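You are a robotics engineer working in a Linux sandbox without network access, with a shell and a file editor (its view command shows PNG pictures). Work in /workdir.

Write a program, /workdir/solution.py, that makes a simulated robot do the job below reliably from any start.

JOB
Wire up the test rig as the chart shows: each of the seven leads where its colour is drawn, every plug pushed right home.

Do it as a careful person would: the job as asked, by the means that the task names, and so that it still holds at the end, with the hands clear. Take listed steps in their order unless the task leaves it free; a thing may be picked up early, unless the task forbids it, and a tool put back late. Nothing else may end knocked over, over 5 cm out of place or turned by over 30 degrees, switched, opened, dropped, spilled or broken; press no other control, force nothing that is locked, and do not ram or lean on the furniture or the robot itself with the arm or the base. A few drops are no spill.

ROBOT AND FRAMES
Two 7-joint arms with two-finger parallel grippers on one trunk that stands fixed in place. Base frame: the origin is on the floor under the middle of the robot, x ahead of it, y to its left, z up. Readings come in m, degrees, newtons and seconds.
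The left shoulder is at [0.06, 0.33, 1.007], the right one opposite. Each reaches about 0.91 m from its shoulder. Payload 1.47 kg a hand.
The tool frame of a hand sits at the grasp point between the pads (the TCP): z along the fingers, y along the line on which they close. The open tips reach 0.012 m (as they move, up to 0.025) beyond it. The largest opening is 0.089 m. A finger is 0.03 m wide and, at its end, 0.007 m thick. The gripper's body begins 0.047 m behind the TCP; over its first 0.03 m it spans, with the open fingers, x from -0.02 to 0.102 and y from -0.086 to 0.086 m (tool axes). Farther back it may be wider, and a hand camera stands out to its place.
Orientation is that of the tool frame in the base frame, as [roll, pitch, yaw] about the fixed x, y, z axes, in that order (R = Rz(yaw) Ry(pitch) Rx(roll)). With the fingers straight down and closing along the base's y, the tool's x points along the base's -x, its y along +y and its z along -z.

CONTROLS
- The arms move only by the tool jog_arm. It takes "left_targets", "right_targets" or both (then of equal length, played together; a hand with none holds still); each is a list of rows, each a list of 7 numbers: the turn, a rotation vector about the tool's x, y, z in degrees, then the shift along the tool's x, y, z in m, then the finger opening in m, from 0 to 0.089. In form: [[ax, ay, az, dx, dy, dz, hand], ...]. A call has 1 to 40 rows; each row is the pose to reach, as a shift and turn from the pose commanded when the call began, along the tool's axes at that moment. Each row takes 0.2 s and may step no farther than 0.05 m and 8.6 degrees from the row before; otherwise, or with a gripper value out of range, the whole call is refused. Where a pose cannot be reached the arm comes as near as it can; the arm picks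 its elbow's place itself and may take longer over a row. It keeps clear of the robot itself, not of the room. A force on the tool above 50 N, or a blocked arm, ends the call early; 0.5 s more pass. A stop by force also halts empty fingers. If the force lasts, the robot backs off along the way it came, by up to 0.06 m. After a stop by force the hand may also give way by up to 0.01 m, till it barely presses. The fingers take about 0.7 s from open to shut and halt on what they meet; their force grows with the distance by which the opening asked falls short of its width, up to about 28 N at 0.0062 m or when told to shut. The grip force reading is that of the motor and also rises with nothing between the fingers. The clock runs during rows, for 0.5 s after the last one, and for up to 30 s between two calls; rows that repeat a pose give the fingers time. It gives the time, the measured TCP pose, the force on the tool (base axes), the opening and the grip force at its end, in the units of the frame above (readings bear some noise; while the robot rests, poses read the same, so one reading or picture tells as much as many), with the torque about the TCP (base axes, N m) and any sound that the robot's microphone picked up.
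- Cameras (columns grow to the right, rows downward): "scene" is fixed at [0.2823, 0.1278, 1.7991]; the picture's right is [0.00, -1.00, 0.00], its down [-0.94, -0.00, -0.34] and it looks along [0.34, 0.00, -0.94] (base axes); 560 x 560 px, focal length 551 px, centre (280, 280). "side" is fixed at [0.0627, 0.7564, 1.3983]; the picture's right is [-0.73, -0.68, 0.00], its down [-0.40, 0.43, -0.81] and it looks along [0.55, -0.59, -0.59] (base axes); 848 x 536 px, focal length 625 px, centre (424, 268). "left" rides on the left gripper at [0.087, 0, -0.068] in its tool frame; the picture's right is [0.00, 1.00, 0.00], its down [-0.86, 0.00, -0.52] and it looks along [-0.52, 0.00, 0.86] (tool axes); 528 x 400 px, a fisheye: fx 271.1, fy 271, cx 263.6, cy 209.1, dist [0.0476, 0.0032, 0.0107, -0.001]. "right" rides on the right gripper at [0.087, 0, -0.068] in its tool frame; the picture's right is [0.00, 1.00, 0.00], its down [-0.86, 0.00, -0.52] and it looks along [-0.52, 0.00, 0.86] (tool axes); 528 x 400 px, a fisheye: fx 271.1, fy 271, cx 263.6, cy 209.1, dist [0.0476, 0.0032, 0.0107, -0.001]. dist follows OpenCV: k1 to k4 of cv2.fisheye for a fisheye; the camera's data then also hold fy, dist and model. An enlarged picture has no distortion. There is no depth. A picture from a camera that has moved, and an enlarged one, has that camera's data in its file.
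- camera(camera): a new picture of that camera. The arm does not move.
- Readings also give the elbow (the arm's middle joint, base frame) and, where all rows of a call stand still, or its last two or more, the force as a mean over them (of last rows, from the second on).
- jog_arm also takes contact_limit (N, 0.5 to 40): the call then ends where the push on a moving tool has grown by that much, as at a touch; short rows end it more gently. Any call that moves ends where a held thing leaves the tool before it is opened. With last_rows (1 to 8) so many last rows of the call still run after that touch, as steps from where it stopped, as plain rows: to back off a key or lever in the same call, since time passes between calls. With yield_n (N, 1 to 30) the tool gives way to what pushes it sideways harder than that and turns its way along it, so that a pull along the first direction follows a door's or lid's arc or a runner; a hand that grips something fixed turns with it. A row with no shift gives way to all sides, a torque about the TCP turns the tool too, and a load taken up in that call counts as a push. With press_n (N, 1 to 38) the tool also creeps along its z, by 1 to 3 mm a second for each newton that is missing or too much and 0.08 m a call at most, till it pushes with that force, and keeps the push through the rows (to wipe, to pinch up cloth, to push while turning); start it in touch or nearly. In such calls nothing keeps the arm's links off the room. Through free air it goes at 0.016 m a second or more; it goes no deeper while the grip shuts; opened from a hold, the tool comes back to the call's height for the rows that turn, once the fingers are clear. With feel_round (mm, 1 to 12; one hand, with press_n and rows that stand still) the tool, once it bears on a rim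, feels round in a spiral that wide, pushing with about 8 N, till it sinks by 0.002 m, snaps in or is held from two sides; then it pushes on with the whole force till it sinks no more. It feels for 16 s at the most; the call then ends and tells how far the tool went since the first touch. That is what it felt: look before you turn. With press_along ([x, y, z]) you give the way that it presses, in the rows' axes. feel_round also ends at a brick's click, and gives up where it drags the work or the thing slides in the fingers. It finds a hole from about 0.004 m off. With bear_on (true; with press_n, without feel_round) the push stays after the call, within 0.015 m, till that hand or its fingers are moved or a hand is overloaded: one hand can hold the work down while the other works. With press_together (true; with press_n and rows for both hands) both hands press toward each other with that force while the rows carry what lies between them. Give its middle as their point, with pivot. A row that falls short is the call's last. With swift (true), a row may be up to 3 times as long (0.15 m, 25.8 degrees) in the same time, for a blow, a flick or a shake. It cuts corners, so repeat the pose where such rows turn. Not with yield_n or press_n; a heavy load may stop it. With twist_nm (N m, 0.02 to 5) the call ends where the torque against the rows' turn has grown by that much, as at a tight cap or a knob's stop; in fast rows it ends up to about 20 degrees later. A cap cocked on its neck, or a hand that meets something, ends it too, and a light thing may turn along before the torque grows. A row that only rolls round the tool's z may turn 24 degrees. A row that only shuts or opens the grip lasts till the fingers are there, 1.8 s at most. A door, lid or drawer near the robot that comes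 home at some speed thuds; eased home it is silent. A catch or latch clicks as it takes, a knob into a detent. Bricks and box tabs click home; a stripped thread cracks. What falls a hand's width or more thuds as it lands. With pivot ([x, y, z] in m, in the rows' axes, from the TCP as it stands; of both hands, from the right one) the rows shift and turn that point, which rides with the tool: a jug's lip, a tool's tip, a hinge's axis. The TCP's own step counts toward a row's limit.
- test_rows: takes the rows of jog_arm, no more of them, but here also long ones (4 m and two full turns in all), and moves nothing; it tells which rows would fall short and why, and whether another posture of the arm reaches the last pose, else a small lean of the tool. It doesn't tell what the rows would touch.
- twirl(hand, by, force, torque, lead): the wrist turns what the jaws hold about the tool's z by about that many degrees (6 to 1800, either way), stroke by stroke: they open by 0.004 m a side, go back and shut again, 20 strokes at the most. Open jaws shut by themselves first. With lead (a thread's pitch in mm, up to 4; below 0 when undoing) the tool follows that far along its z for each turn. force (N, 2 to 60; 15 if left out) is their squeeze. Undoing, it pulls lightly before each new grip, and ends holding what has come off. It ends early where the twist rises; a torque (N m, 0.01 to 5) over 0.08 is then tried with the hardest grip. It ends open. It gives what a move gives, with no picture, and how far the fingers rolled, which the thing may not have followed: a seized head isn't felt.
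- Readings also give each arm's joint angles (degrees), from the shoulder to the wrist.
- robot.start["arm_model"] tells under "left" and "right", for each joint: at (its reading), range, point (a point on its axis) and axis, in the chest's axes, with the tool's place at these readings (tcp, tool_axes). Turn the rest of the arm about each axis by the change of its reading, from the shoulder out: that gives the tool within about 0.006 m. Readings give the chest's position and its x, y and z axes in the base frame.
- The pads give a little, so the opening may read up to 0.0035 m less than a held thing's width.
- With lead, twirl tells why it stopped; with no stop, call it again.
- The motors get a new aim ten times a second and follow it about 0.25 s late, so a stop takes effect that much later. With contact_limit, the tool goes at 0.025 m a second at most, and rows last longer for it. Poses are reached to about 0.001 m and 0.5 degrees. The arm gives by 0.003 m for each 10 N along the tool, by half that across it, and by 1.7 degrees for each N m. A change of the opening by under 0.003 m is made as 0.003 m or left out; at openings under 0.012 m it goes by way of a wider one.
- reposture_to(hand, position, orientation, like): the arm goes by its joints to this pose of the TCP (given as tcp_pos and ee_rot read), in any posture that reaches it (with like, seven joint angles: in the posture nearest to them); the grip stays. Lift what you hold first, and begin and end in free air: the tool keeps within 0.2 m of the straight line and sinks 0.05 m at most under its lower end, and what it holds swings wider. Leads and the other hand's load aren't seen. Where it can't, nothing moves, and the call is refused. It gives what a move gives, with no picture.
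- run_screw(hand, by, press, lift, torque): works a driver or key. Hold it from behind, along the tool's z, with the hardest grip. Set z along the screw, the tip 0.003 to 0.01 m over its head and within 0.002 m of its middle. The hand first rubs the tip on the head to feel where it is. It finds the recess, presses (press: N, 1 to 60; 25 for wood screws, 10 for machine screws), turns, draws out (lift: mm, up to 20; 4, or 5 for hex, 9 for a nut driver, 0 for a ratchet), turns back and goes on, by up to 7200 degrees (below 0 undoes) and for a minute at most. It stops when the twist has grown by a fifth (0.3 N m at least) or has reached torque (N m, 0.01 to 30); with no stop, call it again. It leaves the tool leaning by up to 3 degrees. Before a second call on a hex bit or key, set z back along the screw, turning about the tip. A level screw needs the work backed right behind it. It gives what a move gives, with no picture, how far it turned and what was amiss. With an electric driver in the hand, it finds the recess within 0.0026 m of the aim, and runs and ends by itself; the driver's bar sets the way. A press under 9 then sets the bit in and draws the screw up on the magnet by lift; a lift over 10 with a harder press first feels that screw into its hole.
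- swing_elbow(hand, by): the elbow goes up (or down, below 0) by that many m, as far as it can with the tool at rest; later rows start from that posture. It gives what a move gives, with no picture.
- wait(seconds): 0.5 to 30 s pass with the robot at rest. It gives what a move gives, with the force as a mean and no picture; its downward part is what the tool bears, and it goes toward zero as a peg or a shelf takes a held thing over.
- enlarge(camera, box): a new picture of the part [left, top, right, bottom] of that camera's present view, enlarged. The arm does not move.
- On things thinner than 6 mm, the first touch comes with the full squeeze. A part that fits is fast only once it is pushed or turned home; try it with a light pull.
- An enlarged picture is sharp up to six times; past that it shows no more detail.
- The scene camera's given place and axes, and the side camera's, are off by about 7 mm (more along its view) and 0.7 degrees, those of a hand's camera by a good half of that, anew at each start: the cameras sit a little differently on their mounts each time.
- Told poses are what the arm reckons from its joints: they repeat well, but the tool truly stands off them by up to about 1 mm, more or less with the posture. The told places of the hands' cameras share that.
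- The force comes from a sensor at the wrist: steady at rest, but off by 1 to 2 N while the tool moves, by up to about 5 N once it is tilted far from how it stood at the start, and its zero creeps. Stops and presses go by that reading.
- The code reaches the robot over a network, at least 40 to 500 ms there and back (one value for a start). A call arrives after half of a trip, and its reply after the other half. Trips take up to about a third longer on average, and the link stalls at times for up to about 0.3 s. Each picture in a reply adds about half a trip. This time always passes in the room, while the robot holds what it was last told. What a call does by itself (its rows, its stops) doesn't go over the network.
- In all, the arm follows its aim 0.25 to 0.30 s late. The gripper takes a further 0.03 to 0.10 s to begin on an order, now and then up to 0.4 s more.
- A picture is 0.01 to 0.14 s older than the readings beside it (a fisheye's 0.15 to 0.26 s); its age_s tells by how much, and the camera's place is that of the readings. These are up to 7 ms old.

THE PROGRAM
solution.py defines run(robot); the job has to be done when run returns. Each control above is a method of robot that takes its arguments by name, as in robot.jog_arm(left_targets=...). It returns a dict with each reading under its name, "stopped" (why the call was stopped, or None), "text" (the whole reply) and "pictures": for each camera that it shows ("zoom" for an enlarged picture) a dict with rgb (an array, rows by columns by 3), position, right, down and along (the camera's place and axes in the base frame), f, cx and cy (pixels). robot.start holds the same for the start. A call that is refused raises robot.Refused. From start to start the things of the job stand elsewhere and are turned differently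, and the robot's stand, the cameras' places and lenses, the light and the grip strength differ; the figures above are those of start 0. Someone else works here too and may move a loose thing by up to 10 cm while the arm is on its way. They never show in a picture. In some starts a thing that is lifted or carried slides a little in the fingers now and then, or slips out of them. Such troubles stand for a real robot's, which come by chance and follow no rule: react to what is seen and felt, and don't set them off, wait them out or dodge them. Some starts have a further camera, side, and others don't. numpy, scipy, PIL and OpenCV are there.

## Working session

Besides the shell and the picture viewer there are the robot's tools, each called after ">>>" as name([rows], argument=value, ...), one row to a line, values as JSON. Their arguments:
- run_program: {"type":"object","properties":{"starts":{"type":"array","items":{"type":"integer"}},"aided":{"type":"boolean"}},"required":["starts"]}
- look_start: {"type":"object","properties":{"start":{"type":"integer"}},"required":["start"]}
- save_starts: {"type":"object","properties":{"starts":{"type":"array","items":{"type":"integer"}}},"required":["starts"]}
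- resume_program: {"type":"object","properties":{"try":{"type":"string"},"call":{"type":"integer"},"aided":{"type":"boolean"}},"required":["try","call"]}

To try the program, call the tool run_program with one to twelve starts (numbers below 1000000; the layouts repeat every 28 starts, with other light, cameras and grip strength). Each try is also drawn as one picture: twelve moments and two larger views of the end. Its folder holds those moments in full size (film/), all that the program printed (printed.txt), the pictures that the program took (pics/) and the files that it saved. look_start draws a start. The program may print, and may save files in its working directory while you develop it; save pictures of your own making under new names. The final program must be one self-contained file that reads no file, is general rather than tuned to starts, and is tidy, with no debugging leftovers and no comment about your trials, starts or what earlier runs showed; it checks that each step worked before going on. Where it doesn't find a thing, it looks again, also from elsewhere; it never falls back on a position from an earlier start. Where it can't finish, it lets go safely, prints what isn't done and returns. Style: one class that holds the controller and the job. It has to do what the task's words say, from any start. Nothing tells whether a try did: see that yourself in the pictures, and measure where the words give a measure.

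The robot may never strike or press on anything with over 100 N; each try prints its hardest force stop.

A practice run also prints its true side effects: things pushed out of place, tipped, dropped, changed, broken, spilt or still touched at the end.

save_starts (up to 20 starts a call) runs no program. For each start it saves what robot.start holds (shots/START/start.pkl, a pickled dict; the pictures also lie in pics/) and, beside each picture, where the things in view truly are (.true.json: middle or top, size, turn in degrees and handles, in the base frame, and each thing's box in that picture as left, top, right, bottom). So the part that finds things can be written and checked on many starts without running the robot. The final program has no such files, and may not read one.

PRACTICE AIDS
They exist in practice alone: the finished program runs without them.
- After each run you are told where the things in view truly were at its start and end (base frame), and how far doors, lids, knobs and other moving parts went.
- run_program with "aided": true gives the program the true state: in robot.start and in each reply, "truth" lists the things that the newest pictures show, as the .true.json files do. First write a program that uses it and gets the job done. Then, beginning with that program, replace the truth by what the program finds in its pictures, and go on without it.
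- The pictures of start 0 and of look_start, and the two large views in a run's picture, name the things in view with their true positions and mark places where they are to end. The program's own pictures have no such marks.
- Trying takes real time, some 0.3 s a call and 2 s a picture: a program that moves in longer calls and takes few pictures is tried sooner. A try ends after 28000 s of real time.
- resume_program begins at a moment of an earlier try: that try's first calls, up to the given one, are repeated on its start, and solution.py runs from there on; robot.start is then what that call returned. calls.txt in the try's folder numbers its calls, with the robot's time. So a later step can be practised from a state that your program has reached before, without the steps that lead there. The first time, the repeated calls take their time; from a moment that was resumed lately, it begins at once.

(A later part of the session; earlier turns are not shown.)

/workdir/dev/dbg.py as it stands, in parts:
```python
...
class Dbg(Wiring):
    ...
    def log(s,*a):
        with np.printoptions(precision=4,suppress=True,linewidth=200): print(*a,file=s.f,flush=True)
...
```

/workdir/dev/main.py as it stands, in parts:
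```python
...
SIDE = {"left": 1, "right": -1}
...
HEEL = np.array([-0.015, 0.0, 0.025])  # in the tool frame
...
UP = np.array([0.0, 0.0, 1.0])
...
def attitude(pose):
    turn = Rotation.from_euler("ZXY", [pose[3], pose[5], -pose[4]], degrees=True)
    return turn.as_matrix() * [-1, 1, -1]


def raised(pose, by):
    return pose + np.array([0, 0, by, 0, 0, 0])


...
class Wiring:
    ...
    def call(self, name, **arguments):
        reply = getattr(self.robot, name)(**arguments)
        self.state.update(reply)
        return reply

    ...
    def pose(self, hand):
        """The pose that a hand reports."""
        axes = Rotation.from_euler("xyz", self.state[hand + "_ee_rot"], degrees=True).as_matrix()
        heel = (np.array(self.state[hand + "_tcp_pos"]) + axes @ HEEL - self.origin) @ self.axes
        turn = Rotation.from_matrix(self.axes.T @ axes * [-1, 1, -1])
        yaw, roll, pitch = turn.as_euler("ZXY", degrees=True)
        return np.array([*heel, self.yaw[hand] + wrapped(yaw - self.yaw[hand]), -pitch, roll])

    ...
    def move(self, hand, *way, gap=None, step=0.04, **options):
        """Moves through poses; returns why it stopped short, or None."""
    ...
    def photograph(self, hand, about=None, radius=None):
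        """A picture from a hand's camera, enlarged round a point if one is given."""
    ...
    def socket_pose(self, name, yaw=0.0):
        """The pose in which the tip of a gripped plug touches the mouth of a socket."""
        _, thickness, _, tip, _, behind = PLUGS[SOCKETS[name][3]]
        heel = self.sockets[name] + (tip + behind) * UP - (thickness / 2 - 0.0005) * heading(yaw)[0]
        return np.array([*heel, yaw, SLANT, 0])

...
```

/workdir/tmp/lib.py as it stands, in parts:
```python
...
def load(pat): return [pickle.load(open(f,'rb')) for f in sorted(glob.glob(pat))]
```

```bash
cd /workdir; cat dev/dbg.py; cat tmp/lib.py; cat tmp/t1.py; cat tmp/t3.py
```

```text
import time as _time, pickle as _pickle, traceback as _tb
class Dbg(Wiring):
    def __init__(s, robot):
        s.f=open('log.txt','w'); s.n=0; s.k=0; s.t0=_time.time(); s.tag='survey'
        super().__init__(robot)
    def log(s,*a):
        with np.printoptions(precision=4,suppress=True,linewidth=200): print(*a,file=s.f,flush=True)
    def call(s,name,**kw):
        import inspect
        who=[f.function for f in inspect.stack(0)[1:6] if f.function not in('move','go','call','travel')][:2]
        try: r=super().call(name,**kw)
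        except Exception as e: s.log('  REFUSED',name,who,e); raise
        s.n+=1
        h=kw.get('hand') or kw.get('camera') or ('left' if 'left_targets' in kw else 'right')
        if name in('camera','enlarge') or h not in SIDE:
            s.truth=r.get('truth'); return r
        p=s.pose(h)
        extra=[l for l in r['text'].split('\n') if not l.startswith(('clock','left_','right_','chest','left joints','right joints'))]
        s.log(f"  {s.n} t={r.get('clock')} {'<'.join(who)} {h[0]} [{p[0]*1e3:.1f} {p[1]*1e3:.1f} {p[2]*1e3:.1f} | {p[3]:.1f} {p[4]:.1f} {p[5]:.1f}] F={s.state[h+'_wrist_force']} gap={s.state[h+'_finger_gap']*1e3:.1f} q={[round(x) for x in s.state[h+'_joint angles']]}",*[e[:150] for e in extra])
        return r
    def can_follow(s,hand,way):
        ok=super().can_follow(hand,way); s.n+=1
        if not ok: s.log('  cannot follow',way[-1])
        return ok
    def photograph(s,hand,about=None,radius=None,tag=None):
        import inspect
        p=super().photograph(hand,about,radius); s.k+=1
        tag=tag or inspect.stack(0)[1].function
        d={k:v for k,v in p.items() if k!='rgb'}
        d.update(origin=s.origin,rig_axes=s.axes,mount=s.mount[hand],pose=s.pose(hand),gap=s.state[hand+'_finger_gap'],about=about,job=s.tag,filled=set(s.filled),truth=getattr(s,'truth',None),png=cv2.imencode('.png',p['rgb'])[1])
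        _pickle.dump(d,open(f'p{s.k:03d}_{tag}.pkl','wb')); s.log(f'  pic {s.k} {tag}')
        return p
    def survey(s):
        super().survey(); s.log('RIG',s.origin,np.degrees(np.arctan2(s.axes[1,0],s.axes[0,0])),s.mount)
    def detect(s,like,x,y,step,kinds,yaws):
        r=super().detect(like,x,y,step,kinds,yaws)
        s.log('  detect',[((p['place']*1e3).round(1).tolist(),p['yaw'],p['kind'],round(float(p['score']),2)) for p in r]); return r
    def plan_shift(s,*a):
        r=super().plan_shift(*a); s.log('  plan',*r); return r
    def connect(s,hand,colour,sockets,socket):
        s.tag=(colour,socket); s.log('==',colour,socket,'call',s.n,'real',round(_time.time()-s.t0))
        _pickle.dump({k:v for k,v in s.__dict__.items() if k in('origin','axes','mount','gap','yaw','filled','joints','n','sockets','lens','memory')},open(f'state_{s.n:04d}.pkl','wb'))
        super().connect(hand,colour,sockets,socket)
    def go(s,hand,*way,**kw):
        import inspect
        who=inspect.stack(0)[1].function
        if who=='push_in' and kw.get('step') in(0.03,0.01):
            p=s.pose(hand); s.photograph(hand,p[:3]+attitude(p)@[0.017,0,0.016],0.045,tag='held' if kw['step']==0.03 else 'hover')
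        super().go(hand,*way,**kw)
def run(robot):
    w=Dbg(robot)
    try: w.run()
    except Exception: w.log(_tb.format_exc()); print(_tb.format_exc()[-600:])
    w.log('END real',round(_time.time()-w.t0))
import sys; sys.path.insert(0,'/workdir/dev')
from base import *
import glob, json
def ortho(pic,c,size,res,z,yaw=0):
    """rows: +x up, cols: +y left"""
    a=(np.arange(int(size[0]/res))+.5)*res; b=(np.arange(int(size[1]/res))+.5)*res
    X,Y=np.meshgrid(size[0]/2-a,size[1]/2-b,indexing='ij')
    cs,sn=np.cos(np.radians(yaw)),np.sin(np.radians(yaw))
    P=np.stack([c[0]+cs*X-sn*Y,c[1]+sn*X+cs*Y,np.full_like(X,z)],-1)
    uv=project(pic,P).astype(np.float32)
    return cv2.remap(pic['rgb'],uv[...,0],uv[...,1],cv2.INTER_LINEAR)
def save(f,rgb): cv2.imwrite(f,np.ascontiguousarray(rgb[:,:,::-1]))
def grid(ims,cols):
    ims=list(ims)
    while len(ims)%cols: ims.append(np.zeros_like(ims[0]))
    return np.vstack([np.hstack(ims[i:i+cols]) for i in range(0,len(ims),cols)])
def start(n): return pickle.load(open(f'/workdir/shots/{n}/start.pkl','rb'))
def load(pat): return [pickle.load(open(f,'rb')) for f in sorted(glob.glob(pat))]
import sys; sys.path.insert(0,'/workdir/dev'); sys.path.insert(0,'/workdir/tmp')
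import pickle,time,glob,json,numpy as np,cv2
import main as W
from lib import save,grid,start,load
class Fake:
    def __init__(s,n): s.start=start(n)
    class Refused(Exception): pass
if __name__=='__main__':
    for n in range(28):
        w=W.Wiring(Fake(n)); t=time.time()
        first=[dict(w.lens[h],hand=h) for h in W.SIDE]
        w.guess_rig(first); o=w.origin.copy()
        ok=[w.fit_rig(first,r) for r in(0.014,0.006)]
        print(n,o.round(3),w.origin.round(3),ok,round(time.time()-t,1),[len(w.free_stages(h,'A')) for h in W.SIDE],round(time.time()-t,1))
from t1 import *
from main import *
rigs=pickle.load(open('tmp/rigs.pkl','rb'))
e=[]
for n in range(28):
    w=Wiring(Fake(n)); w.guess_rig([dict(w.lens[h],hand=h) for h in SIDE])
    true=(np.round((rigs[n][:2]-[0.016,0.032])/0.05)*0.05+[0.016,0.032]); e.append((round(np.abs(w.origin[:2]-true).max(),3),round(np.degrees(w.axes[1,0]))))
print(np.array(e).T)
for n in(1,2,3,4):
    w=Wiring(Fake(n)); w.guess_rig([dict(w.lens[h],hand=h) for h in SIDE])
    pics=[dict(p,hand='left' if p['tag'][0]=='l' else 'right') for p in load(f'runs/010_start{n}/*z.pkl') if p['tag'][-2]!='0']
    print([w.fit_rig(pics,r) for r in(0.014,0.006,0.003)],w.origin,w.mount)
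    for f,h,cols in(('001_left0f','left',('black','red','yellow','grey')),('008_right0f','right',('white','blue','green'))):
        p=w.placed(dict(load(f'runs/010_start{n}/{f}.pkl')[0],hand=h)); c=-0.095+0.32*SIDE[h]
        x,y=mesh(-0.16,0.28,c-0.25,c+0.25,0.001); maps=w.colour_maps(p,x,y,0.001)
        for col in cols:
            t=time.time(); r=w.detect(maps[col],x,y,0.001,{'grey':['barrel']}.get(col,['banana'] if h=='left' else ['A','C']),range(0,360,10))
            print('  ',col,[((p['place']*1e3).round().astype(int).tolist(),p['yaw'],p['kind'][0],round(float(p['score']),2)) for p in r],round(time.time()-t,1))
```

```bash
cd /workdir; sed -n 315,570p dev/main.py
```

```text
    def route(self, start, end, gap, margin=0.06):
        """Poses that lead from one pose to another, high enough over what lies between."""
        table, outline = self.obstacles(), self.outline(gap)
        level = np.linspace(raised(start, -start[2]), raised(end, -end[2]), 15)
        needed = margin - min(self.clearance(pose, outline, table) for pose in level)
        return [raised(pose, max(needed - pose[2], 0)) for pose in (start, end)] + [end]

    def travel(self, hand, end, gap=None, margin=0.06):
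        gap = self.gap[hand] if gap is None else gap
        way = self.route(self.pose(hand), end, max(gap, self.gap[hand]), margin)
        if self.pose(hand)[2] < 0.05 and gap != self.gap[hand]:
            self.go(hand, way.pop(0))
        self.go(hand, *way, gap=gap)

    def rest_pose(self, hand):
        place = (np.array([0.33, 0.47 * SIDE[hand], 1.05]) - self.origin) @ self.axes
        return np.array([*place, 25 * SIDE[hand], 0, 0])

    def reposture(self, hand, pose):
        """Takes the arm to a pose in a posture with the elbow out, far from the joints' ends."""
        place, axes = self.tool(pose)
        self.call("reposture_to", hand=hand, position=place.tolist(),
                  orientation=Rotation.from_matrix(axes).as_euler("xyz", degrees=True).tolist(),
                  like=[-60, 30, 60, 120, -50, 60, -140 + SIDE[hand] * float(pose[3])])
        self.yaw[hand] = pose[3]

    def touch_down(self, hand, pose, depth=0.003):
        """Lowers the hand on to what lies at a pose; returns how far above the pose it met it."""
        self.move(hand, raised(pose, 0.005), step=0.005, contact_limit=3) or self.move(
            hand, raised(pose, -depth), step=0.0015, contact_limit=3)
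        return self.pose(hand)[2] - pose[2]

    # ---------------------------------------------------------------- looking

    def photograph(self, hand, about=None, radius=None):
        """A picture from a hand's camera, enlarged round a point if one is given."""
        if about is None:
            picture = self.call("camera", camera=hand)["pictures"][hand]
        else:
            pose = self.pose(hand)
            lens = dict(self.lens[hand], position=pose[:3] + attitude(pose) @ (CAMERA - HEEL),
                        axes=CAMERA_AXES @ attitude(pose).T)
            size = np.array(lens["rgb"].shape[1::-1])
            half = min(lens["f"] * np.arctan(radius / np.linalg.norm(about - lens["position"])),
                       size[1] / 2)
            middle = np.clip(project(lens, about), half, size - half)
            box = [int(v) for v in (*middle - half, *middle + half)]
            picture = self.call("enlarge", camera=hand, box=box)["pictures"]["zoom"]
        return dict(picture, hand=hand)

    def placed(self, picture, mount=None):
        """A picture with its camera's true place and axes in the rig's frame."""
        mount = self.mount[picture["hand"]] if mount is None else mount
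        axes = np.array([picture["right"], picture["down"], picture["along"]])
        position = (picture["position"] + mount[:3] @ axes - self.origin) @ self.axes
        axes = Rotation.from_rotvec(mount[3:]).as_matrix() @ axes @ self.axes
        return dict(picture, position=position, axes=axes)

    def aim(self, hand, target, height, yaws, leans=(-18, -8, 4, 16, 28)):
        """Brings the camera that high over a point's level, to see it past the fingers."""
        table, outline = self.obstacles(), self.outline(OPEN)
        ray = np.array([-np.sin(np.radians(20)), 0, np.cos(np.radians(20))])
        for lean, yaw, more in sorted(product(leans, yaws, (0, 0.05, 0.1)), key=lambda choice: (
                abs(choice[0] - leans[0]) + abs(choice[1] - yaws[0]) / 5 + 250 * choice[2])):
            pose = np.array([0, 0, 0, yaw, lean, 0.0])
            sight = attitude(pose) @ ray
            pose[:3] = target + sight * (height + more) / sight[2] - attitude(pose) @ (CAMERA - HEEL)
            if (self.in_reach(hand, pose) and self.clearance(pose, outline, table) > 0.03
                    and self.can_follow(hand, self.route(self.pose(hand), pose, OPEN))):
                self.travel(hand, pose, OPEN)
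                return True
        return False

    # ---------------------------------------------------------------- finding the rig

    @staticmethod
    def drawing(face, x, y):
        """What a face of the rig looks like at a grid of points."""
        x0, x1, y0, y1, _, colour = FACES[face]
        dark, metal, red, wood = (38, 38, 40), (150, 150, 150), (190, 45, 40), (140, 105, 60)
        image = np.full(x.shape + (3,), wood, np.float32)
        image[(x > x0) & (x < x1) & (y > y0) & (y < y1)] = colour
        for name, (owner, sx, sy, kind) in SOCKETS.items():
            if owner != face:
                continue
            radius = np.hypot(x - sx, y - sy)
            if kind == "banana":
                image[(radius > 0.005) & (radius < 0.00875)] = red if name in RED_RINGS else dark
                image[radius < 0.0023] = dark
            elif kind == "barrel":
                image[radius < 0.0035] = dark
            else:
                deep, wide = (0.0027, 0.0065) if kind == "A" else (0.0017, 0.0046)
                beyond = np.maximum(abs(x - sx) - deep, abs(y - sy) - wide)
                image[beyond < 0.0008] = metal
                image[beyond < 0] = dark
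        return image

    def guess_rig(self, pictures):
        """Moves the frame to where the faces match these pictures best."""
        step, reach, best = 0.003, 75, (-np.inf,)
        weights = np.float32([0.12, 1, 1])
        for yaw in range(-16, 17, 4):
            turn = Rotation.from_euler("z", yaw, degrees=True).as_matrix()
            score = 0
            for face, picture in product(("jig", "hub", "supply", "meter"), pictures):
                x0, x1, y0, y1, top, _ = FACES[face]
                x, y = mesh(x0 - 0.012, x1 + 0.012, y0 - 0.012, y1 + 0.012, step)
                pattern = cv2.GaussianBlur(shades(self.drawing(face, x, y)) * weights, (0, 0), 0.8)
                x, y = mesh(x[0, 0] - reach * step, x[-1, 0] + reach * step,
                            y[0, 0] - reach * step, y[0, -1] + reach * step, step)
                image = shades(sample(self.placed(picture), points(x, y, top) @ turn.T)) * weights
                match = cv2.matchTemplate(image, pattern, cv2.TM_CCOEFF_NORMED)
                score = score + cv2.dilate(match, np.ones((3, 3)))
            if score.max() > best[0]:
                best = score.max(), np.unravel_index(score.argmax(), score.shape), turn
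        _, cell, turn = best
        self.axes = self.axes @ turn
        self.origin = self.origin + self.axes @ [*(np.array(cell) - reach) * step, 0]

    def spot_socket(self, picture, name, reach):
        """The pixel at which a socket shows within reach of its expected place, or None."""
        face, sx, sy, _ = SOCKETS[name]
        step = 0.00025
        deep = 0.004 if "phone" in name else 0.011
        pattern = self.drawing(face, *mesh(sx - deep, sx + deep, sy - 0.011, sy + 0.011, step))
        x, y = mesh(-deep - reach, deep + reach, -0.011 - reach, 0.011 + reach, step)
        match = cv2.matchTemplate(sample(picture, points(x, y, 0) + self.sockets[name]),
                                  cv2.GaussianBlur(pattern, (0, 0), 2), cv2.TM_CCOEFF_NORMED)
        if match.max() < 0.7:
            return None
        shift = np.array(np.unravel_index(match.argmax(), match.shape)) * step - reach
        return project(picture, self.sockets[name] + [*shift, 0])

    def fit_rig(self, pictures, reach):
        """Fits the rig's place and the cameras' mounts to the sockets; tells if they agree."""
        sightings = []
        for picture in pictures:
            placed = self.placed(picture)
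            pixels = {name: self.spot_socket(placed, name, reach) for name in SOCKETS}
            pixels = {name: pixel for name, pixel in pixels.items() if pixel is not None}
            if len(pixels) >= 3:
                sightings.append((picture, np.array([self.sockets[name] for name in pixels]),
                                  np.array(list(pixels.values()))))
        if not sightings:
            return False
        origin, axes = self.origin, self.axes

        def misses(values):
            self.origin = origin + values[:3]
            self.axes = axes @ Rotation.from_rotvec(values[3] * UP).as_matrix()
            self.mount = {"left": values[4:10], "right": values[10:]}
            errors = [(project(self.placed(picture), places) - pixels).ravel() / picture["f"] / 0.002
                      for picture, places, pixels in sightings]
            priors = values[4:] / np.tile([0.002] * 3 + [0.004] * 3, 2)
            return np.concatenate([*errors, priors, [(self.origin[2] - TABLE_HEIGHT) / 0.0003]])

        guess = np.concatenate([np.zeros(4), self.mount["left"], self.mount["right"]])
        errors = misses(least_squares(misses, guess, loss="soft_l1", x_scale=0.001).x)
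        counts = [sum(len(places) for picture, places, _ in sightings if picture["hand"] == hand)
                  for hand in {picture["hand"] for picture in pictures}]
        return min(counts) >= 15 and np.median(abs(errors)) < 1.2

    def survey(self):
        """Finds the rig and calibrates both hand cameras on it."""
        first = [dict(self.lens[hand], hand=hand) for hand in SIDE]
        for hand in SIDE:
            self.reposture(hand, self.rest_pose(hand))
        middle = np.array([0.06, -0.09, 0.05])
        self.guess_rig(first)
        for attempt in range(3):
            pictures = []
            for hand, side in SIDE.items():
                for yaw, leans in ((0, (16, 28)), (50, (-8, 4, 16)), (125, (-18, -8, 4)),
                                   (85, (12, 24)), (10, (-12, -2, 8, 20))):
                    yaws = [side * (yaw + 12 * attempt + more) for more in (0, 15, 30)]
                    if self.aim(hand, middle, 0.31, yaws, leans):
                        pictures.append(self.photograph(hand, middle, 0.19))
                self.travel(hand, self.rest_pose(hand))
            if attempt:
                self.guess_rig(pictures)
            if [self.fit_rig(pictures, reach) for reach in (0.014, 0.006, 0.003)][-1]:
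                return
            self.mount = {hand: np.zeros(6) for hand in SIDE}
        raise RuntimeError("the rig was not found")

    # ---------------------------------------------------------------- finding plugs

    def colour_maps(self, picture, x, y, step):
        """How much each point of a grid on the ground looks like each lead's colour."""
        ground = self.height(self.ground, x, y)
        rgb = sample(picture, points(x, y, np.maximum(ground, 0) + 0.006))
        shade = shades(rgb)
        shade[..., 1:] = cv2.GaussianBlur(shade[..., 1:], (0, 0), 1.0)
        shown = (rgb.sum(-1) > 0) & (ground >= 0) & (self.height(self.solid, x, y) < ground + 0.02)
        sight = picture["position"] - points(x, y, ground)
        for rise in np.arange(0.012, 0.16, 0.008):
            back = sight[..., :2] * rise / sight[..., 2:]
            shown &= self.height(self.ground, x + back[..., 0], y + back[..., 1]) < ground + rise + 0.002
        bare = shown & (ground == 0) & (shade[..., 0] > np.percentile(shade[..., 0], 90) - 0.9)
        table = np.median(shade[bare if bare.sum() > 100 else slice(None)].reshape(-1, 3), axis=0)
        bare &= abs(shade - table)[..., 1:].max(-1) < 0.3
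        skip = round(0.004 / step)
        coarse = np.where(bare[..., None], shade, table)[::skip, ::skip]
        shade -= cv2.resize(ndimage.median_filter(coarse, (13, 13, 1), mode="reflect"), x.shape[::-1])
        light, tint = shade[..., 0], shade[..., 1:]
        strength = np.linalg.norm(tint, axis=-1)
        maps = {}
        for colour, (_, *wanted) in SHADES.items():
            share = tint @ wanted / np.dot(wanted, wanted)
            if colour == "black":
                like = ramp(light, -0.35, -0.7) * ramp(strength, 0.45, 0.3)
            elif colour == "white":
                like = ramp(light, 0.08, 0.24) * ramp(strength, 0.3, 0.2)
            elif colour == "grey":
                like = (ramp(share, 0.25, 0.7) * ramp(strength, 0.3, 0.2)
                        * ramp(light, -0.75, -0.55) * ramp(light, 0.25, 0.12))
            else:
                agreement = share * np.linalg.norm(wanted) / (strength + 1e-6)
                like = ramp(share, 0.25, 0.6) * ramp(agreement, 0.82, 0.92)
            if colour in ("black", "white", "grey"):
                like = like * (ground < 0.02)
            maps[colour] = (like * shown).astype(np.float32)
        return maps

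    @staticmethod
    def plug_pattern(kind, yaw, step):
        """Weights that reward a plug's body and tail, and punish its colour all round it."""
        width, _, length, tip, tip_width, _ = PLUGS[kind]
        grid = points(*mesh(-0.04, 0.04, -0.04, 0.04, step), 0)
        along, across = (grid @ direction for direction in heading(yaw))
        across, end, side = abs(across), length / 2, width / 2

        def patch(back, front, inner, outer):
            inside = (ramp(along - back, -step / 2, step / 2) * ramp(front - along, -step / 2, step / 2)
                      * ramp(outer - across, -step / 2, step / 2) * (across >= inner))
            return inside / inside.sum()

        return (patch(-end, end, 0, side)
                - 0.6 * patch(-end, end, side + 0.0005, side + 0.004)
                - 0.2 * patch(end, end + 0.004, 0, side + 0.002)
                - 0.2 * patch(-end - 0.005, -end, 0.004, side + 0.002)
                + 0.25 * patch(-end - 0.02, -end, 0, 0.002)
                - 0.25 * patch(end + tip, end + tip + 0.008, 0, 0.004)).astype(np.float32)

    def detect(self, like, x, y, step, kinds, yaws):
        """The plugs that a colour map shows, best first."""
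        best = np.full(like.shape, -np.inf)
        choice = np.zeros(like.shape, int)
        choices = list(product(kinds, yaws))
        for index, (kind, yaw) in enumerate(choices):
            score = cv2.filter2D(like, -1, self.plug_pattern(kind, yaw, step),
                                 borderType=cv2.BORDER_CONSTANT)
            choice[score > best] = index
            best = np.maximum(best, score)
```

```bash
cd /workdir; cut -c1-220 runs/012_start2/log.txt | sed -e 's/ q=\[[^]]*\]//' | head -90
```

```text
  1 t=5.5 reposture<survey l [-219.9 340.0 300.0 | 25.1 0.1 0.0] F=[0.1, 0.2, 0.2] gap=88.8
  2 t=10.3 reposture<survey r [-220.3 -600.3 299.8 | -25.2 0.2 0.2] F=[-0.3, 0.2, 0.2] gap=88.8
  4 t=15.6 aim l [-42.1 -90.6 299.8 | -0.3 16.0 -0.1] F=[-0.4, -0.1, 0.0] gap=88.8
  pic 1 survey
  7 t=19.8 aim l [-4.9 -167.9 298.2 | 50.2 16.0 -0.1] F=[-0.6, 0.7, -0.2] gap=88.8
  pic 2 survey
  10 t=24.7 aim l [26.5 -42.3 240.6 | 124.9 -18.0 -0.1] F=[0.0, -1.0, 0.0] gap=88.8
  pic 3 survey
  13 t=30.7 aim l [9.7 -99.1 281.9 | 10.1 7.9 0.1] F=[-0.4, 0.2, 0.0] gap=88.8
  pic 4 survey
  15 t=35.4 survey l [-277.4 289.3 299.4 | 25.0 0.0 0.0] F=[-0.2, 0.2, 0.0] gap=88.8
  17 t=40.6 aim r [-42.1 -89.7 296.6 | -0.1 15.8 -0.1] F=[-0.1, -0.2, 0.0] gap=88.8
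  pic 5 survey
  cannot follow [   0.0271   -0.1371    0.24   -125.      -18.        0.    ]
  cannot follow [   0.016    -0.1269    0.24   -140.      -18.        0.    ]
  cannot follow [   0.0079   -0.1143    0.24   -155.      -18.        0.    ]
  cannot follow [   0.0281   -0.1356    0.29   -125.      -18.        0.    ]
  cannot follow [   0.0173   -0.1258    0.29   -140.      -18.        0.    ]
  cannot follow [   0.0095   -0.1135    0.29   -155.      -18.        0.    ]
  26 t=46.1 aim r [-71.2 -66.8 307.2 | -9.7 20.1 0.0] F=[0.0, -0.2, 0.2] gap=88.8
  pic 6 survey
  28 t=51.4 survey r [-277.8 -651.3 301.0 | -25.2 0.0 -0.0] F=[-0.2, -0.1, -0.1] gap=88.8
RIG [0.6174 0.1824 0.7498] 0.10317806427712117 {'left': array([-0.0013, -0.0012,  0.0048, -0.0022,  0.0035, -0.0029]), 'right': array([-0.0046,  0.0019, -0.0004,  0.0003, -0.0003,  0.0033])}
== black supply - call 28 real 83
  30 t=56.9 aim l [38.5 228.5 224.0 | 10.2 -8.1 -0.2] F=[0.3, -0.1, 0.4] gap=88.8
  pic 7 find_plug
  detect [([35.0, 100.0, 0.0], 20, 'banana', 0.97), ([26.0, 133.0, 0.0], 20, 'banana', 0.7), ([73.0, -10.0, 12.0], 90, 'banana', 0.67), ([187.0, 71.0, 0.0], 180, 'banana', 0.63), ([-52.0, 71.0, 0.0], 0, 'banana', 0.62)]
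  33 t=61.7 aim l [77.9 143.8 79.6 | 44.8 -17.9 0.0] F=[0.7, -0.7, -0.1] gap=88.8
  pic 8 look_closely
  detect [([34.5, 101.5, 0.0], 17, 'banana', 1.09), ([23.5, 133.0, 0.0], 5, 'banana', 0.86), ([58.5, 110.0, 0.0], 203, 'banana', 0.59), ([90.0, 116.5, 0.0], 194, 'banana', 0.57), ([59.0, 142.0, 0.0], 200, 'banana', 0.48)
  plan [ 0.0469  0.1053  0.     17.     -8.      0.    ] [-0.0767  0.1065  0.     30.     -8.      0.    ] [ -0.0819   0.1035   0.      30.     -57.       0.    ] 30
  36 t=67.1 take l [47.3 105.7 22.5 | 17.2 -8.0 0.0] F=[0.0, 0.1, 0.0] gap=21.6
  37 t=69.0 touch_down<pinch l [46.6 105.2 4.7 | 17.2 -8.0 0.0] F=[0.1, -0.1, 0.1] gap=21.6
  38 t=71.2 touch_down<pinch l [46.8 104.9 0.1 | 16.7 -8.0 0.0] F=[0.1, 0.0, 0.3] gap=21.6 stopped in row 7 (left hand): the force on the tool changed by as much as was asked; the comma
  39 t=72.5 pinch<take l [46.9 104.9 1.1 | 16.7 -8.0 0.0] F=[0.1, -0.2, 0.2] gap=21.6
  40 t=74.1 fingers<pinch l [47.4 105.9 1.0 | 17.0 -8.1 -0.0] F=[0.1, 0.1, 0.0] gap=12.0
  41 t=76.8 grip_plug<connect l [-77.2 106.2 10.0 | 30.2 -7.9 -0.1] F=[0.4, 0.1, 0.1] gap=12.0
  42 t=78.4 touch_down<grip_plug l [-76.9 106.8 4.7 | 29.7 -7.9 -0.1] F=[0.5, -0.1, 0.1] gap=12.0
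  43 t=80.3 touch_down<grip_plug l [-76.2 106.7 0.9 | 30.0 -7.9 0.1] F=[0.2, -0.2, 0.4] gap=12.0 stopped in row 5 (left hand): the force on the tool changed by as much as was asked; th
  44 t=81.7 grip_plug<connect l [-77.0 105.8 2.0 | 30.0 -7.9 0.2] F=[0.2, -0.1, 0.0] gap=12.0
  45 t=83.2 fingers<grip_plug l [-77.0 105.6 2.0 | 30.0 -8.0 0.1] F=[0.2, -0.2, 0.1] gap=16.8
  46 t=85.9 grip_plug<connect l [-82.4 103.5 1.2 | 30.0 -57.4 0.1] F=[2.7, -0.8, -0.3] gap=16.8
  47 t=87.2 touch_down<pinch l [-81.6 104.2 5.2 | 30.1 -56.6 -0.1] F=[3.1, -1.1, -0.5] gap=16.8
  48 t=89.5 touch_down<pinch l [-81.7 102.7 -0.1 | 29.9 -57.1 -0.3] F=[3.5, -1.5, 0.4] gap=16.8 stopped in row 7 (left hand): the force on the tool changed by as much as was asked; the
  49 t=90.9 pinch<grip_plug l [-81.9 103.4 1.1 | 30.0 -57.1 -0.4] F=[3.4, -1.0, -0.4] gap=16.8
  50 t=92.4 fingers<pinch l [-81.9 103.6 1.0 | 30.0 -56.7 -0.1] F=[3.2, -1.0, -0.2] gap=12.0
  pic 9 held
  52 t=98.5 push_in<connect l [106.8 11.9 128.3 | -0.1 32.6 -0.1] F=[-0.6, -0.4, -0.6] gap=12.0
  pic 10 hover
  54 t=100.7 push_in<connect l [105.9 11.4 113.9 | -0.0 33.0 -0.3] F=[-0.2, -0.4, -0.5] gap=12.0
  55 t=104.7 push_in<connect l [104.2 10.8 96.9 | 0.5 34.9 -0.1] F=[0.7, -0.3, 0.3] gap=12.0 the left tool went since the first touch: [-0.0015, -0.0003, -0.0087] stopped in row 3 (lef
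  56 t=109.8 put_back<connect l [-60.6 134.7 28.8 | 45.0 -44.9 0.1] F=[2.3, -1.3, -0.2] gap=12.0
  57 t=112.0 touch_down<put_back l [-59.9 135.3 5.6 | 45.0 -44.9 0.1] F=[2.5, -1.3, 0.0] gap=12.0
  58 t=113.5 touch_down<put_back l [-58.8 135.0 5.4 | 45.0 -44.9 0.1] F=[2.1, -1.6, 0.4] gap=12.0 stopped in row 3 (left hand): the force on the tool changed by as much as was asked; th
  59 t=115.0 fingers<put_back l [-59.8 135.5 5.2 | 45.0 -44.9 0.1] F=[2.6, -1.3, -0.2] gap=24.8
  60 t=116.6 put_back<connect l [-59.8 135.5 65.0 | 45.0 -44.9 0.1] F=[2.4, -1.5, -0.1] gap=24.8
  62 t=120.8 aim l [37.5 228.8 224.1 | 9.9 -8.0 -0.1] F=[0.5, 0.1, 0.0] gap=88.8
  pic 11 find_plug
  detect [([-16.0, 121.0, 0.0], 60, 'banana', 1.04), ([-46.0, 137.0, 0.0], 110, 'banana', 0.8), ([-55.0, 175.0, 0.0], 280, 'banana', 0.67), ([186.0, 71.0, 0.0], 180, 'banana', 0.66), ([73.0, -10.0, 12.0], 90, 'banana', 0
  65 t=125.9 aim l [15.0 173.7 79.7 | 60.1 -17.9 0.1] F=[0.7, -0.8, 0.1] gap=88.8
  pic 12 look_closely
  detect [([-14.5, 122.5, 0.0], 63, 'banana', 1.12), ([-4.5, 145.5, 0.0], 252, 'banana', 0.61), ([-44.5, 140.5, 0.0], 261, 'banana', 0.57), ([11.5, 171.0, 0.0], 240, 'banana', 0.56)]
  plan [-0.0086  0.1341  0.     63.     -8.      0.    ] [-0.0935  0.0963  0.     60.     -8.      0.    ] [ -0.0965   0.0911   0.      60.     -57.       0.    ] 60
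  68 t=130.1 take l [-9.0 133.3 22.0 | 63.1 -8.2 -0.2] F=[0.1, -0.4, 0.0] gap=22.5
  69 t=132.0 touch_down<pinch l [-8.3 134.6 4.7 | 63.1 -8.2 -0.2] F=[0.4, -0.4, 0.2] gap=22.5
  70 t=134.1 touch_down<pinch l [-7.8 133.7 0.1 | 62.6 -7.7 0.3] F=[-0.1, -0.1, 0.8] gap=22.5 stopped in row 6 (left hand): the force on the tool changed by as much as was asked; the co
  71 t=135.4 pinch<take l [-9.0 134.4 1.0 | 63.1 -8.2 -0.2] F=[0.3, -0.4, 0.4] gap=22.5
  72 t=136.9 fingers<pinch l [-9.0 134.5 0.9 | 63.1 -8.2 -0.2] F=[0.2, -0.4, 0.2] gap=12.0
  73 t=139.5 grip_plug<connect l [-93.9 96.2 10.0 | 60.0 -8.1 0.1] F=[0.6, -0.5, 0.3] gap=12.0
  74 t=141.0 touch_down<grip_plug l [-93.0 96.1 5.0 | 60.1 -8.1 0.1] F=[0.2, -0.5, 0.0] gap=12.0
  75 t=143.1 touch_down<grip_plug l [-93.4 96.8 0.7 | 60.0 -8.1 0.1] F=[0.0, -0.2, 0.9] gap=12.0 stopped in row 6 (left hand): the force on the tool changed by as much as was asked; the
  76 t=144.4 grip_plug<connect l [-93.7 95.8 2.1 | 60.0 -7.6 0.1] F=[0.1, -0.2, 0.0] gap=12.0
  77 t=146.0 fingers<grip_plug l [-93.4 95.7 2.0 | 60.0 -7.6 -0.2] F=[0.1, -0.4, 0.0] gap=17.2
  78 t=148.7 grip_plug<connect l [-96.2 91.2 1.5 | 60.2 -57.0 0.1] F=[3.0, -2.4, -0.2] gap=16.8
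  79 t=150.1 touch_down<pinch l [-96.7 91.3 5.3 | 59.7 -57.0 0.1] F=[3.3, -2.4, -0.3] gap=16.8
  80 t=152.3 touch_down<pinch l [-96.2 90.6 -0.5 | 59.9 -57.0 -0.1] F=[3.0, -2.8, 0.2] gap=17.2 stopped in row 6 (left hand): the force on the tool changed by as much as was asked; the c
  81 t=153.6 pinch<grip_plug l [-97.2 91.0 0.6 | 60.0 -57.0 -0.1] F=[3.3, -2.6, -0.4] gap=16.8
  82 t=155.1 fingers<pinch l [-97.1 91.0 0.6 | 60.0 -57.0 -0.1] F=[3.1, -2.4, -0.4] gap=12.0
  pic 13 held
  84 t=161.7 push_in<connect l [106.4 11.5 129.3 | 0.3 32.9 -0.0] F=[-0.4, -0.6, -0.7] gap=12.0
  pic 14 hover
  86 t=163.8 push_in<connect l [105.5 11.7 114.1 | -0.2 32.9 -0.1] F=[-0.4, -0.4, -0.8] gap=12.0
  87 t=173.2 push_in<connect l [104.6 10.0 95.9 | 0.6 34.5 1.2] F=[0.9, -0.2, -0.1] gap=12.0 the left tool went since the first touch: [-0.0024, -0.0022, -0.0101] stopped in row 3 (lef
  88 t=178.3 put_back<connect l [-59.7 134.8 28.8 | 44.9 -44.7 0.0] F=[2.2, -1.4, -0.3] gap=12.0
  89 t=180.3 touch_down<put_back l [-60.7 135.9 9.9 | 44.9 -45.2 -0.1] F=[2.3, -1.8, -0.3] gap=12.0 stopped in row 6 (left hand): the force on the tool changed by as much as was asked; 
  90 t=181.8 fingers<put_back l [-60.5 135.7 10.0 | 44.8 -45.2 -0.1] F=[2.6, -1.7, -0.2] gap=24.8
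  91 t=183.5 put_back<connect l [-60.6 135.9 69.9 | 44.8 -45.2 -0.1] F=[2.1, -1.8, 0.0] gap=24.8
  93 t=187.7 aim l [38.3 228.7 224.3 | 10.1 -8.0 -0.0] F=[0.2, 0.0, 0.0] gap=88.8
  pic 15 find_plug
  detect [([-35.0, 118.0, 0.0], 20, 'banana', 0.97), ([-57.0, 133.0, 0.0], 10, 'banana', 0.94), ([187.0, 72.0, 0.0], 180, 'banana', 0.77), ([73.0, -10.0, 12.0], 90, 'banana', 0.64), ([162.0, 70.0, 12.0], 10, 'banana', 0.
```

```bash
cd /workdir; cat tmp/pk.py; ls runs/012_start2 | head -50; ls runs/012_start2 | wc -l; cat > tmp/mk.py <<'E'
import sys,glob,pickle,cv2,numpy as np
# usage: mk.py out size cols files...
out,size,cols=sys.argv[1],int(sys.argv[2]),int(sys.argv[3])
ims=[]
for f in sys.argv[4:]:
    d=pickle.load(open(f,'rb')); im=cv2.imdecode(d['png'],1)[:,:,::-1]
    h,w=im.shape[:2]; s=size/max(h,w); im=cv2.resize(im,(int(w*s),int(h*s)),interpolation=cv2.INTER_AREA)
    c=np.zeros((size,size,3),np.uint8); c[:im.shape[0],:im.shape[1]]=im
    cv2.putText(c,f.split('/')[-2][-6:]+' '+f.split('/')[-1][:-4],(3,14),0,0.45,(0,255,0),1)
    ims.append(c)
while len(ims)%cols: ims.append(np.zeros_like(ims[0]))
cv2.imwrite(out,np.vstack([np.hstack(ims[i:i+cols]) for i in range(0,len(ims),cols)]))
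E
python tmp/mk.py tmp/a.png 400 4 runs/012_start2/p009* runs/012_start2/p010* runs/012_start2/p013* runs/012_start2/p014* $(ls runs/012_start0/p*held* runs/012_start0/p*hover* | sort | head -2) $(ls runs/012_start1/p*held* runs/012_start1/p*hover* | sort | head -2); grep -n "since the first touch" runs/012_start*/log.txt | sed -e 's/ q=\[[^]]*\]//' | cut -c1-400
```

```text
import sys,cv2,numpy as np,pickle
out,cols,sc=sys.argv[1],int(sys.argv[2]),float(sys.argv[3])
ims=[]
for f in sys.argv[4:]:
    im=pickle.load(open(f,'rb'))['rgb'][:,:,::-1].copy() if f.endswith('pkl') else cv2.imread(f)
    im=cv2.resize(im,None,fx=sc,fy=sc,interpolation=cv2.INTER_AREA if sc<1 else cv2.INTER_CUBIC)
    cv2.putText(im,f.split('/')[-1][:-4],(3,14),0,0.5,(255,0,255),1); ims.append(im)
H=max(i.shape[0] for i in ims);W=max(i.shape[1] for i in ims)
ims=[cv2.copyMakeBorder(i,0,H-i.shape[0],0,W-i.shape[1],0) for i in ims]
while len(ims)%cols: ims.append(np.zeros_like(ims[0]))
cv2.imwrite(out,np.vstack([np.hstack(ims[i:i+cols]) for i in range(0,len(ims),cols)]))
calls.txt
film
film.png
log.txt
p001_survey.pkl
p002_survey.pkl
p003_survey.pkl
p004_survey.pkl
p005_survey.pkl
p006_survey.pkl
p007_find_plug.pkl
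p008_look_closely.pkl
p009_held.pkl
p010_hover.pkl
p011_find_plug.pkl
p012_look_closely.pkl
p013_held.pkl
p014_hover.pkl
p015_find_plug.pkl
p016_look_closely.pkl
p017_find_plug.pkl
p018_look_closely.pkl
p019_find_plug.pkl
p020_look_closely.pkl
p021_find_plug.pkl
p022_look_closely.pkl
p023_find_plug.pkl
p024_look_closely.pkl
p025_held.pkl
p026_hover.pkl
p027_find_plug.pkl
p028_look_closely.pkl
p029_held.pkl
p030_hover.pkl
p031_find_plug.pkl
p032_look_closely.pkl
p033_find_plug.pkl
p034_look_closely.pkl
p035_find_plug.pkl
p036_look_closely.pkl
p037_held.pkl
p038_hover.pkl
p039_find_plug.pkl
p040_look_closely.pkl
p041_find_plug.pkl
p042_look_closely.pkl
p043_held.pkl
p044_hover.pkl
p045_find_plug.pkl
p046_look_closely.pkl
58
runs/012_start0/log.txt:47:  52 t=106.7 push_in<connect l [105.0 11.5 86.5 | 0.2 35.7 0.1] F=[2.1, 0.3, 0.3] gap=12.0 the left tool went since the first touch: [-0.0015, -0.0001, -0.012] heard: snap stopped in row 3 (left hand): it sank and bears again, or is held from two sides; the commanded pose is now the measured one
runs/012_start1/log.txt:49:  55 t=97.9 push_in<connect l [105.6 9.3 94.4 | 0.3 38.3 0.2] F=[1.7, 0.4, 0.3] gap=12.0 the left tool went since the first touch: [-0.0015, -0.0025, -0.0182] heard: snap stopped in row 3 (left hand): it sank and bears again, or is held from two sides; the commanded pose is now the measured one
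runs/012_start2/log.txt:51:  55 t=104.7 push_in<connect l [104.2 10.8 96.9 | 0.5 34.9 -0.1] F=[0.7, -0.3, 0.3] gap=12.0 the left tool went since the first touch: [-0.0015, -0.0003, -0.0087] stopped in row 3 (left hand): it sank and bears again, or is held from two sides; the commanded pose is now the measured one
runs/012_start2/log.txt:83:  87 t=173.2 push_in<connect l [104.6 10.0 95.9 | 0.6 34.5 1.2] F=[0.9, -0.2, -0.1] gap=12.0 the left tool went since the first touch: [-0.0024, -0.0022, -0.0101] stopped in row 3 (left hand): it sank and bears again, or is held from two sides; the commanded pose is now the measured one
runs/012_start2/log.txt:160:  162 t=304.3 push_in<connect l [104.3 45.8 102.5 | 0.0 34.8 -0.4] F=[-0.8, -0.8, 1.1] gap=12.0 the left tool went since the first touch: [-0.0022, -0.0002, -0.01] stopped in row 3 (left hand): it sank and bears again, or is held from two sides; the commanded pose is now the measured one
runs/012_start2/log.txt:191:  193 t=370.6 push_in<connect l [105.2 43.8 106.3 | 0.5 33.8 0.5] F=[0.6, -0.1, 0.2] gap=12.0 the left tool went since the first touch: [-0.0019, -0.0028, -0.01] stopped in row 3 (left hand): it sank and bears again, or is held from two sides; the commanded pose is now the measured one
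runs/012_start2/log.txt:245:  246 t=482.0 push_in<connect l [102.7 -77.2 78.4 | 4.0 33.7 -0.3] F=[-0.8, 0.0, 5.8] gap=12.0 the left tool went since the first touch: [-0.0036, -0.0034, -0.0061]
runs/012_start2/log.txt:295:  296 t=579.8 push_in<connect l [102.9 -75.8 69.8 | 0.5 35.3 0.6] F=[0.8, -1.1, -0.2] gap=12.0 the left tool went since the first touch: [-0.0044, -0.0005, -0.0121] stopped in row 3 (left hand): it sank and bears again, or is held from two sides; the commanded pose is now the measured one
runs/012_start4/log.txt:51:  58 t=113.9 push_in<connect l [105.0 10.8 94.0 | 0.2 35.2 -0.6] F=[0.7, 0.3, 2.3] gap=11.8 the left tool went since the first touch: [-0.0012, 0.0004, -0.0126] heard: snap stopped in row 3 (left hand): it sank and bears again, or is held from two sides; the commanded pose is now the measured one
runs/012_start4/log.txt:89:  95 t=187.9 push_in<connect l [-2.1 46.3 55.3 | -0.7 31.7 -1.6] F=[0.5, 0.3, 3.6] gap=11.8 the left tool went since the first touch: [-0.0082, 0.0037, -0.0008] stops so far: 1, the hardest at 52 N stopped in row 3 (left hand): the force on the tool passed its limit at 52 N (the readings are from after the stop); the commanded pose is now the mea
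```

View /workdir/tmp/a.png

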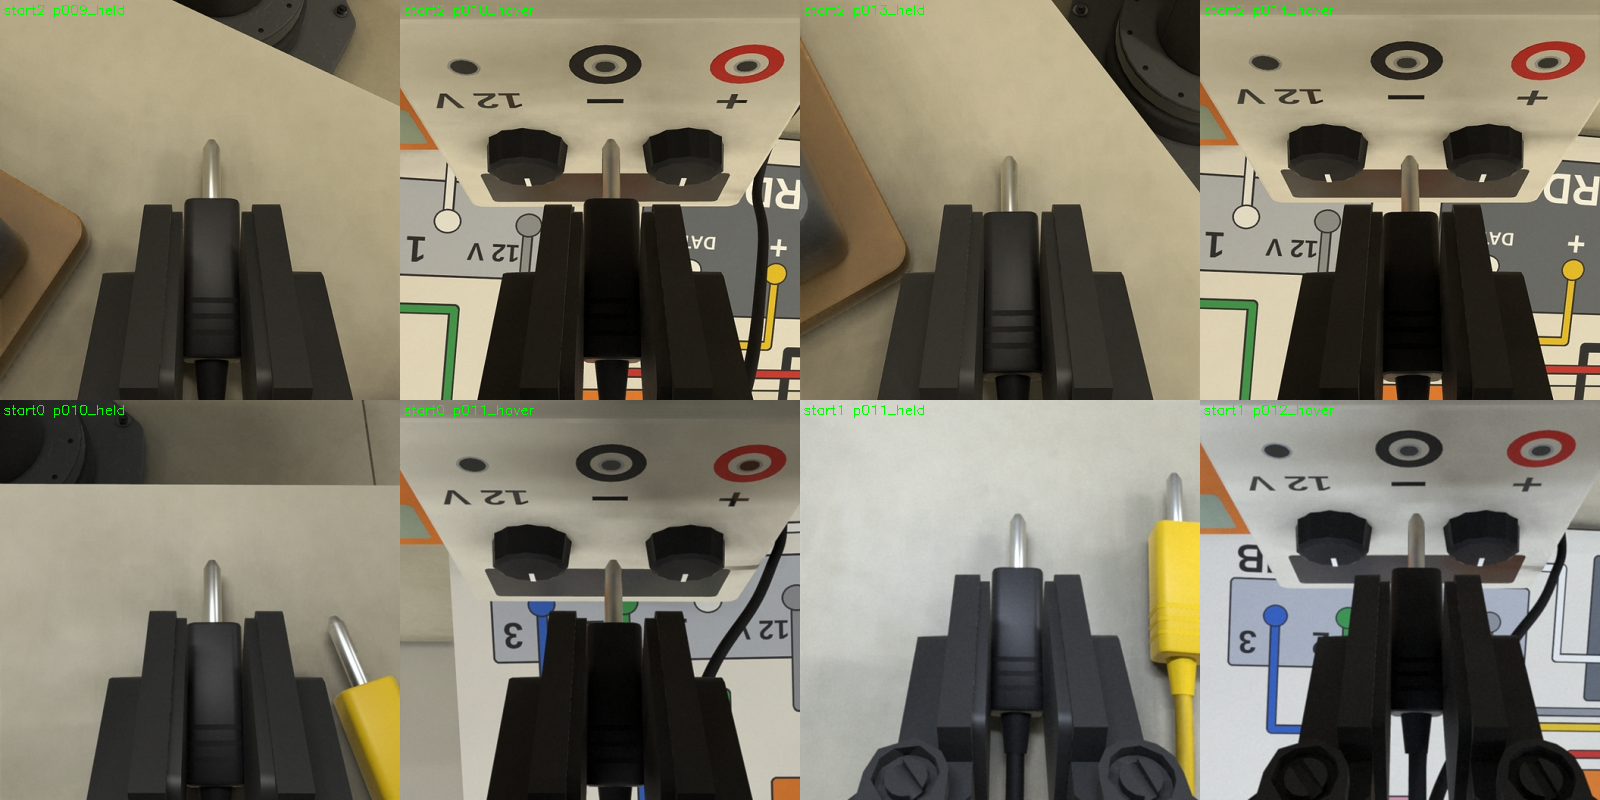

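```bash
cd /workdir; sed -n 50,58p runs/012_start2/calls.txt | cut -c1-250; cat > dev/mkexp.py <<'E'
"""mkexp.py state.pkl exp.py : builds solution.py that resumes with the given state and runs exp(w)"""
import sys,pickle,base64,zlib,numpy as np
st=pickle.load(open(sys.argv[1],'rb'))
for h in st['lens']:
    st['lens'][h]=dict(st['lens'][h],rgb=np.zeros_like(st['lens'][h]['rgb']))
blob=base64.b64encode(zlib.compress(pickle.dumps(st))).decode()
src=open('/workdir/dev/main.py').read()+open('/workdir/dev/dbg.py').read()+open(sys.argv[2]).read()
src+=f'''
BLOB="{blob}"
def run(robot):
    import base64,zlib
    st=_pickle.loads(zlib.decompress(base64.b64decode(BLOB)))
    robot.start=dict(robot.start,pictures=st['lens'],arm_model={{h:dict(point=st['joints'][h]) for h in SIDE}})
    w=Dbg(robot); w.__dict__.update(st)
    try: exp(w)
    except Exception: w.log(_tb.format_exc()); print(_tb.format_exc()[-600:])
    w.log('END real',round(_time.time()-w.t0))
'''
open('/workdir/solution.py','w').write(src)
E
cat > dev/x1.py <<'E'
def exp(w):
    h='left'; w.gap[h]=0; w.yaw[h]=0
    mouth=w.socket_pose('supply -')
    def tipv():
        p=w.pose(h); A=attitude(p)
        tcp=p[:3]-A@HEEL
        tip=p[:3]+(attitude(p)@attitude(mouth).T)@(w.sockets['supply -']-mouth[:3])
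        return (A.T@(tip-tcp)).tolist()
    def press(n=3,**kw):
        down=attitude(w.pose(h)).T@-UP
        r=w.call('jog_arm',left_targets=[[0,0,0,0,0,0,0]]*n,press_along=down.tolist(),**kw)
        w.log('      T',r['left_wrist_torque'])
        return 'snap' in r['text']
    def out():
        p=w.pose(h); w.move(h,raised(p,0.022),step=0.004); w.move(h,raised(mouth,0.006),step=0.01)
    def tr(name,f):
        w.log('--',name)
        try: f()
        except w.robot.Refused as e: w.log('refused',e)
        out()
    tr('20 then 26',lambda: press(press_n=20,feel_round=4) or press(press_n=26,feel_round=1))
    tr('26',lambda: press(press_n=26,feel_round=4))
    tr('20 pivot',lambda: press(press_n=20,feel_round=4,pivot=tipv()))
    tr('20 then plain 22 bear',lambda: press(press_n=20,feel_round=4) or press(10,press_n=22,bear_on=True))
    tr('20 then yield',lambda: press(press_n=20,feel_round=4) or press(10,press_n=22,yield_n=1,pivot=tipv()))
    tr('14',lambda: press(press_n=14,feel_round=4))
    p=w.pose(h); w.photograph(h,p[:3]+attitude(p)@[0.017,0,0.016],0.045,tag='held')
E
python dev/mkexp.py runs/012_start2/state_0028.pkl dev/x1.py
```

```text
50 92.4 s jog_arm
51 92.8 s enlarge
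52 98.5 s jog_arm
53 98.9 s enlarge
54 100.7 s jog_arm
55 104.7 s jog_arm
56 109.8 s jog_arm
57 112.0 s jog_arm
58 113.5 s jog_arm
```

>>> resume_program(try="012_start2", call=54)

```text
start 2: the program ran to its end; ended at 162 s after 20 calls; force stops 0; side effects: tr black lead b is still touched; picture: runs/013_start2/film.png
truly, at the start (base frame, m): black lead middle [0.762, 0.334, 0.754]; black plug middle [0.634, 0.315, 0.756], turned -74.0 degrees; black plug middle [0.644, 0.282, 0.756], turned -74.0 degrees; red lead middle [0.664, 0.348, 0.757]; red plug middle [0.538, 0.371, 0.756], turned -95.0 degrees; red plug middle [0.535, 0.337, 0.756], turned -95.0 degrees; yellow lead middle [0.741, 0.401, 0.753]; yellow plug middle [0.621, 0.45, 0.756], turned -104.0 degrees; yellow plug middle [0.613, 0.417, 0.756], turned -104.0 degrees; grey lead middle [0.745, 0.547, 0.753]; grey plug middle [0.62, 0.531, 0.756], turned -75.0 degrees; grey plug middle [0.629, 0.498, 0.756], turned -75.0 degrees; white lead middle [0.731, -0.154, 0.752]; white plug middle [0.622, -0.091, 0.754], turned -112.0 degrees; white plug middle [0.609, -0.123, 0.754], turned -112.0 degrees; blue lead middle [0.641, -0.09, 0.759]
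truly, at the end (base frame, m): black lead middle [0.752, 0.261, 0.813]; black plug middle [0.612, 0.328, 0.756], turned -106.0 degrees; black plug middle [0.717, 0.193, 0.854], turned -90.0 degrees; red lead middle [0.664, 0.354, 0.754]; red plug middle [0.538, 0.371, 0.756], turned -95.0 degrees; red plug middle [0.535, 0.338, 0.756], turned -90.0 degrees; yellow lead middle [0.741, 0.401, 0.753]; yellow plug middle [0.621, 0.45, 0.756], turned -104.0 degrees; yellow plug middle [0.613, 0.417, 0.756], turned -104.0 degrees; grey lead middle [0.745, 0.547, 0.753]; grey plug middle [0.62, 0.531, 0.756], turned -75.0 degrees; grey plug middle [0.629, 0.498, 0.756], turned -75.0 degrees; white lead middle [0.731, -0.154, 0.752]; white plug middle [0.622, -0.091, 0.754], turned -112.0 degrees; white plug middle [0.609, -0.123, 0.754], turned -112.0 degrees; blue lead middle [0.641, -0.09, 0.759]
```

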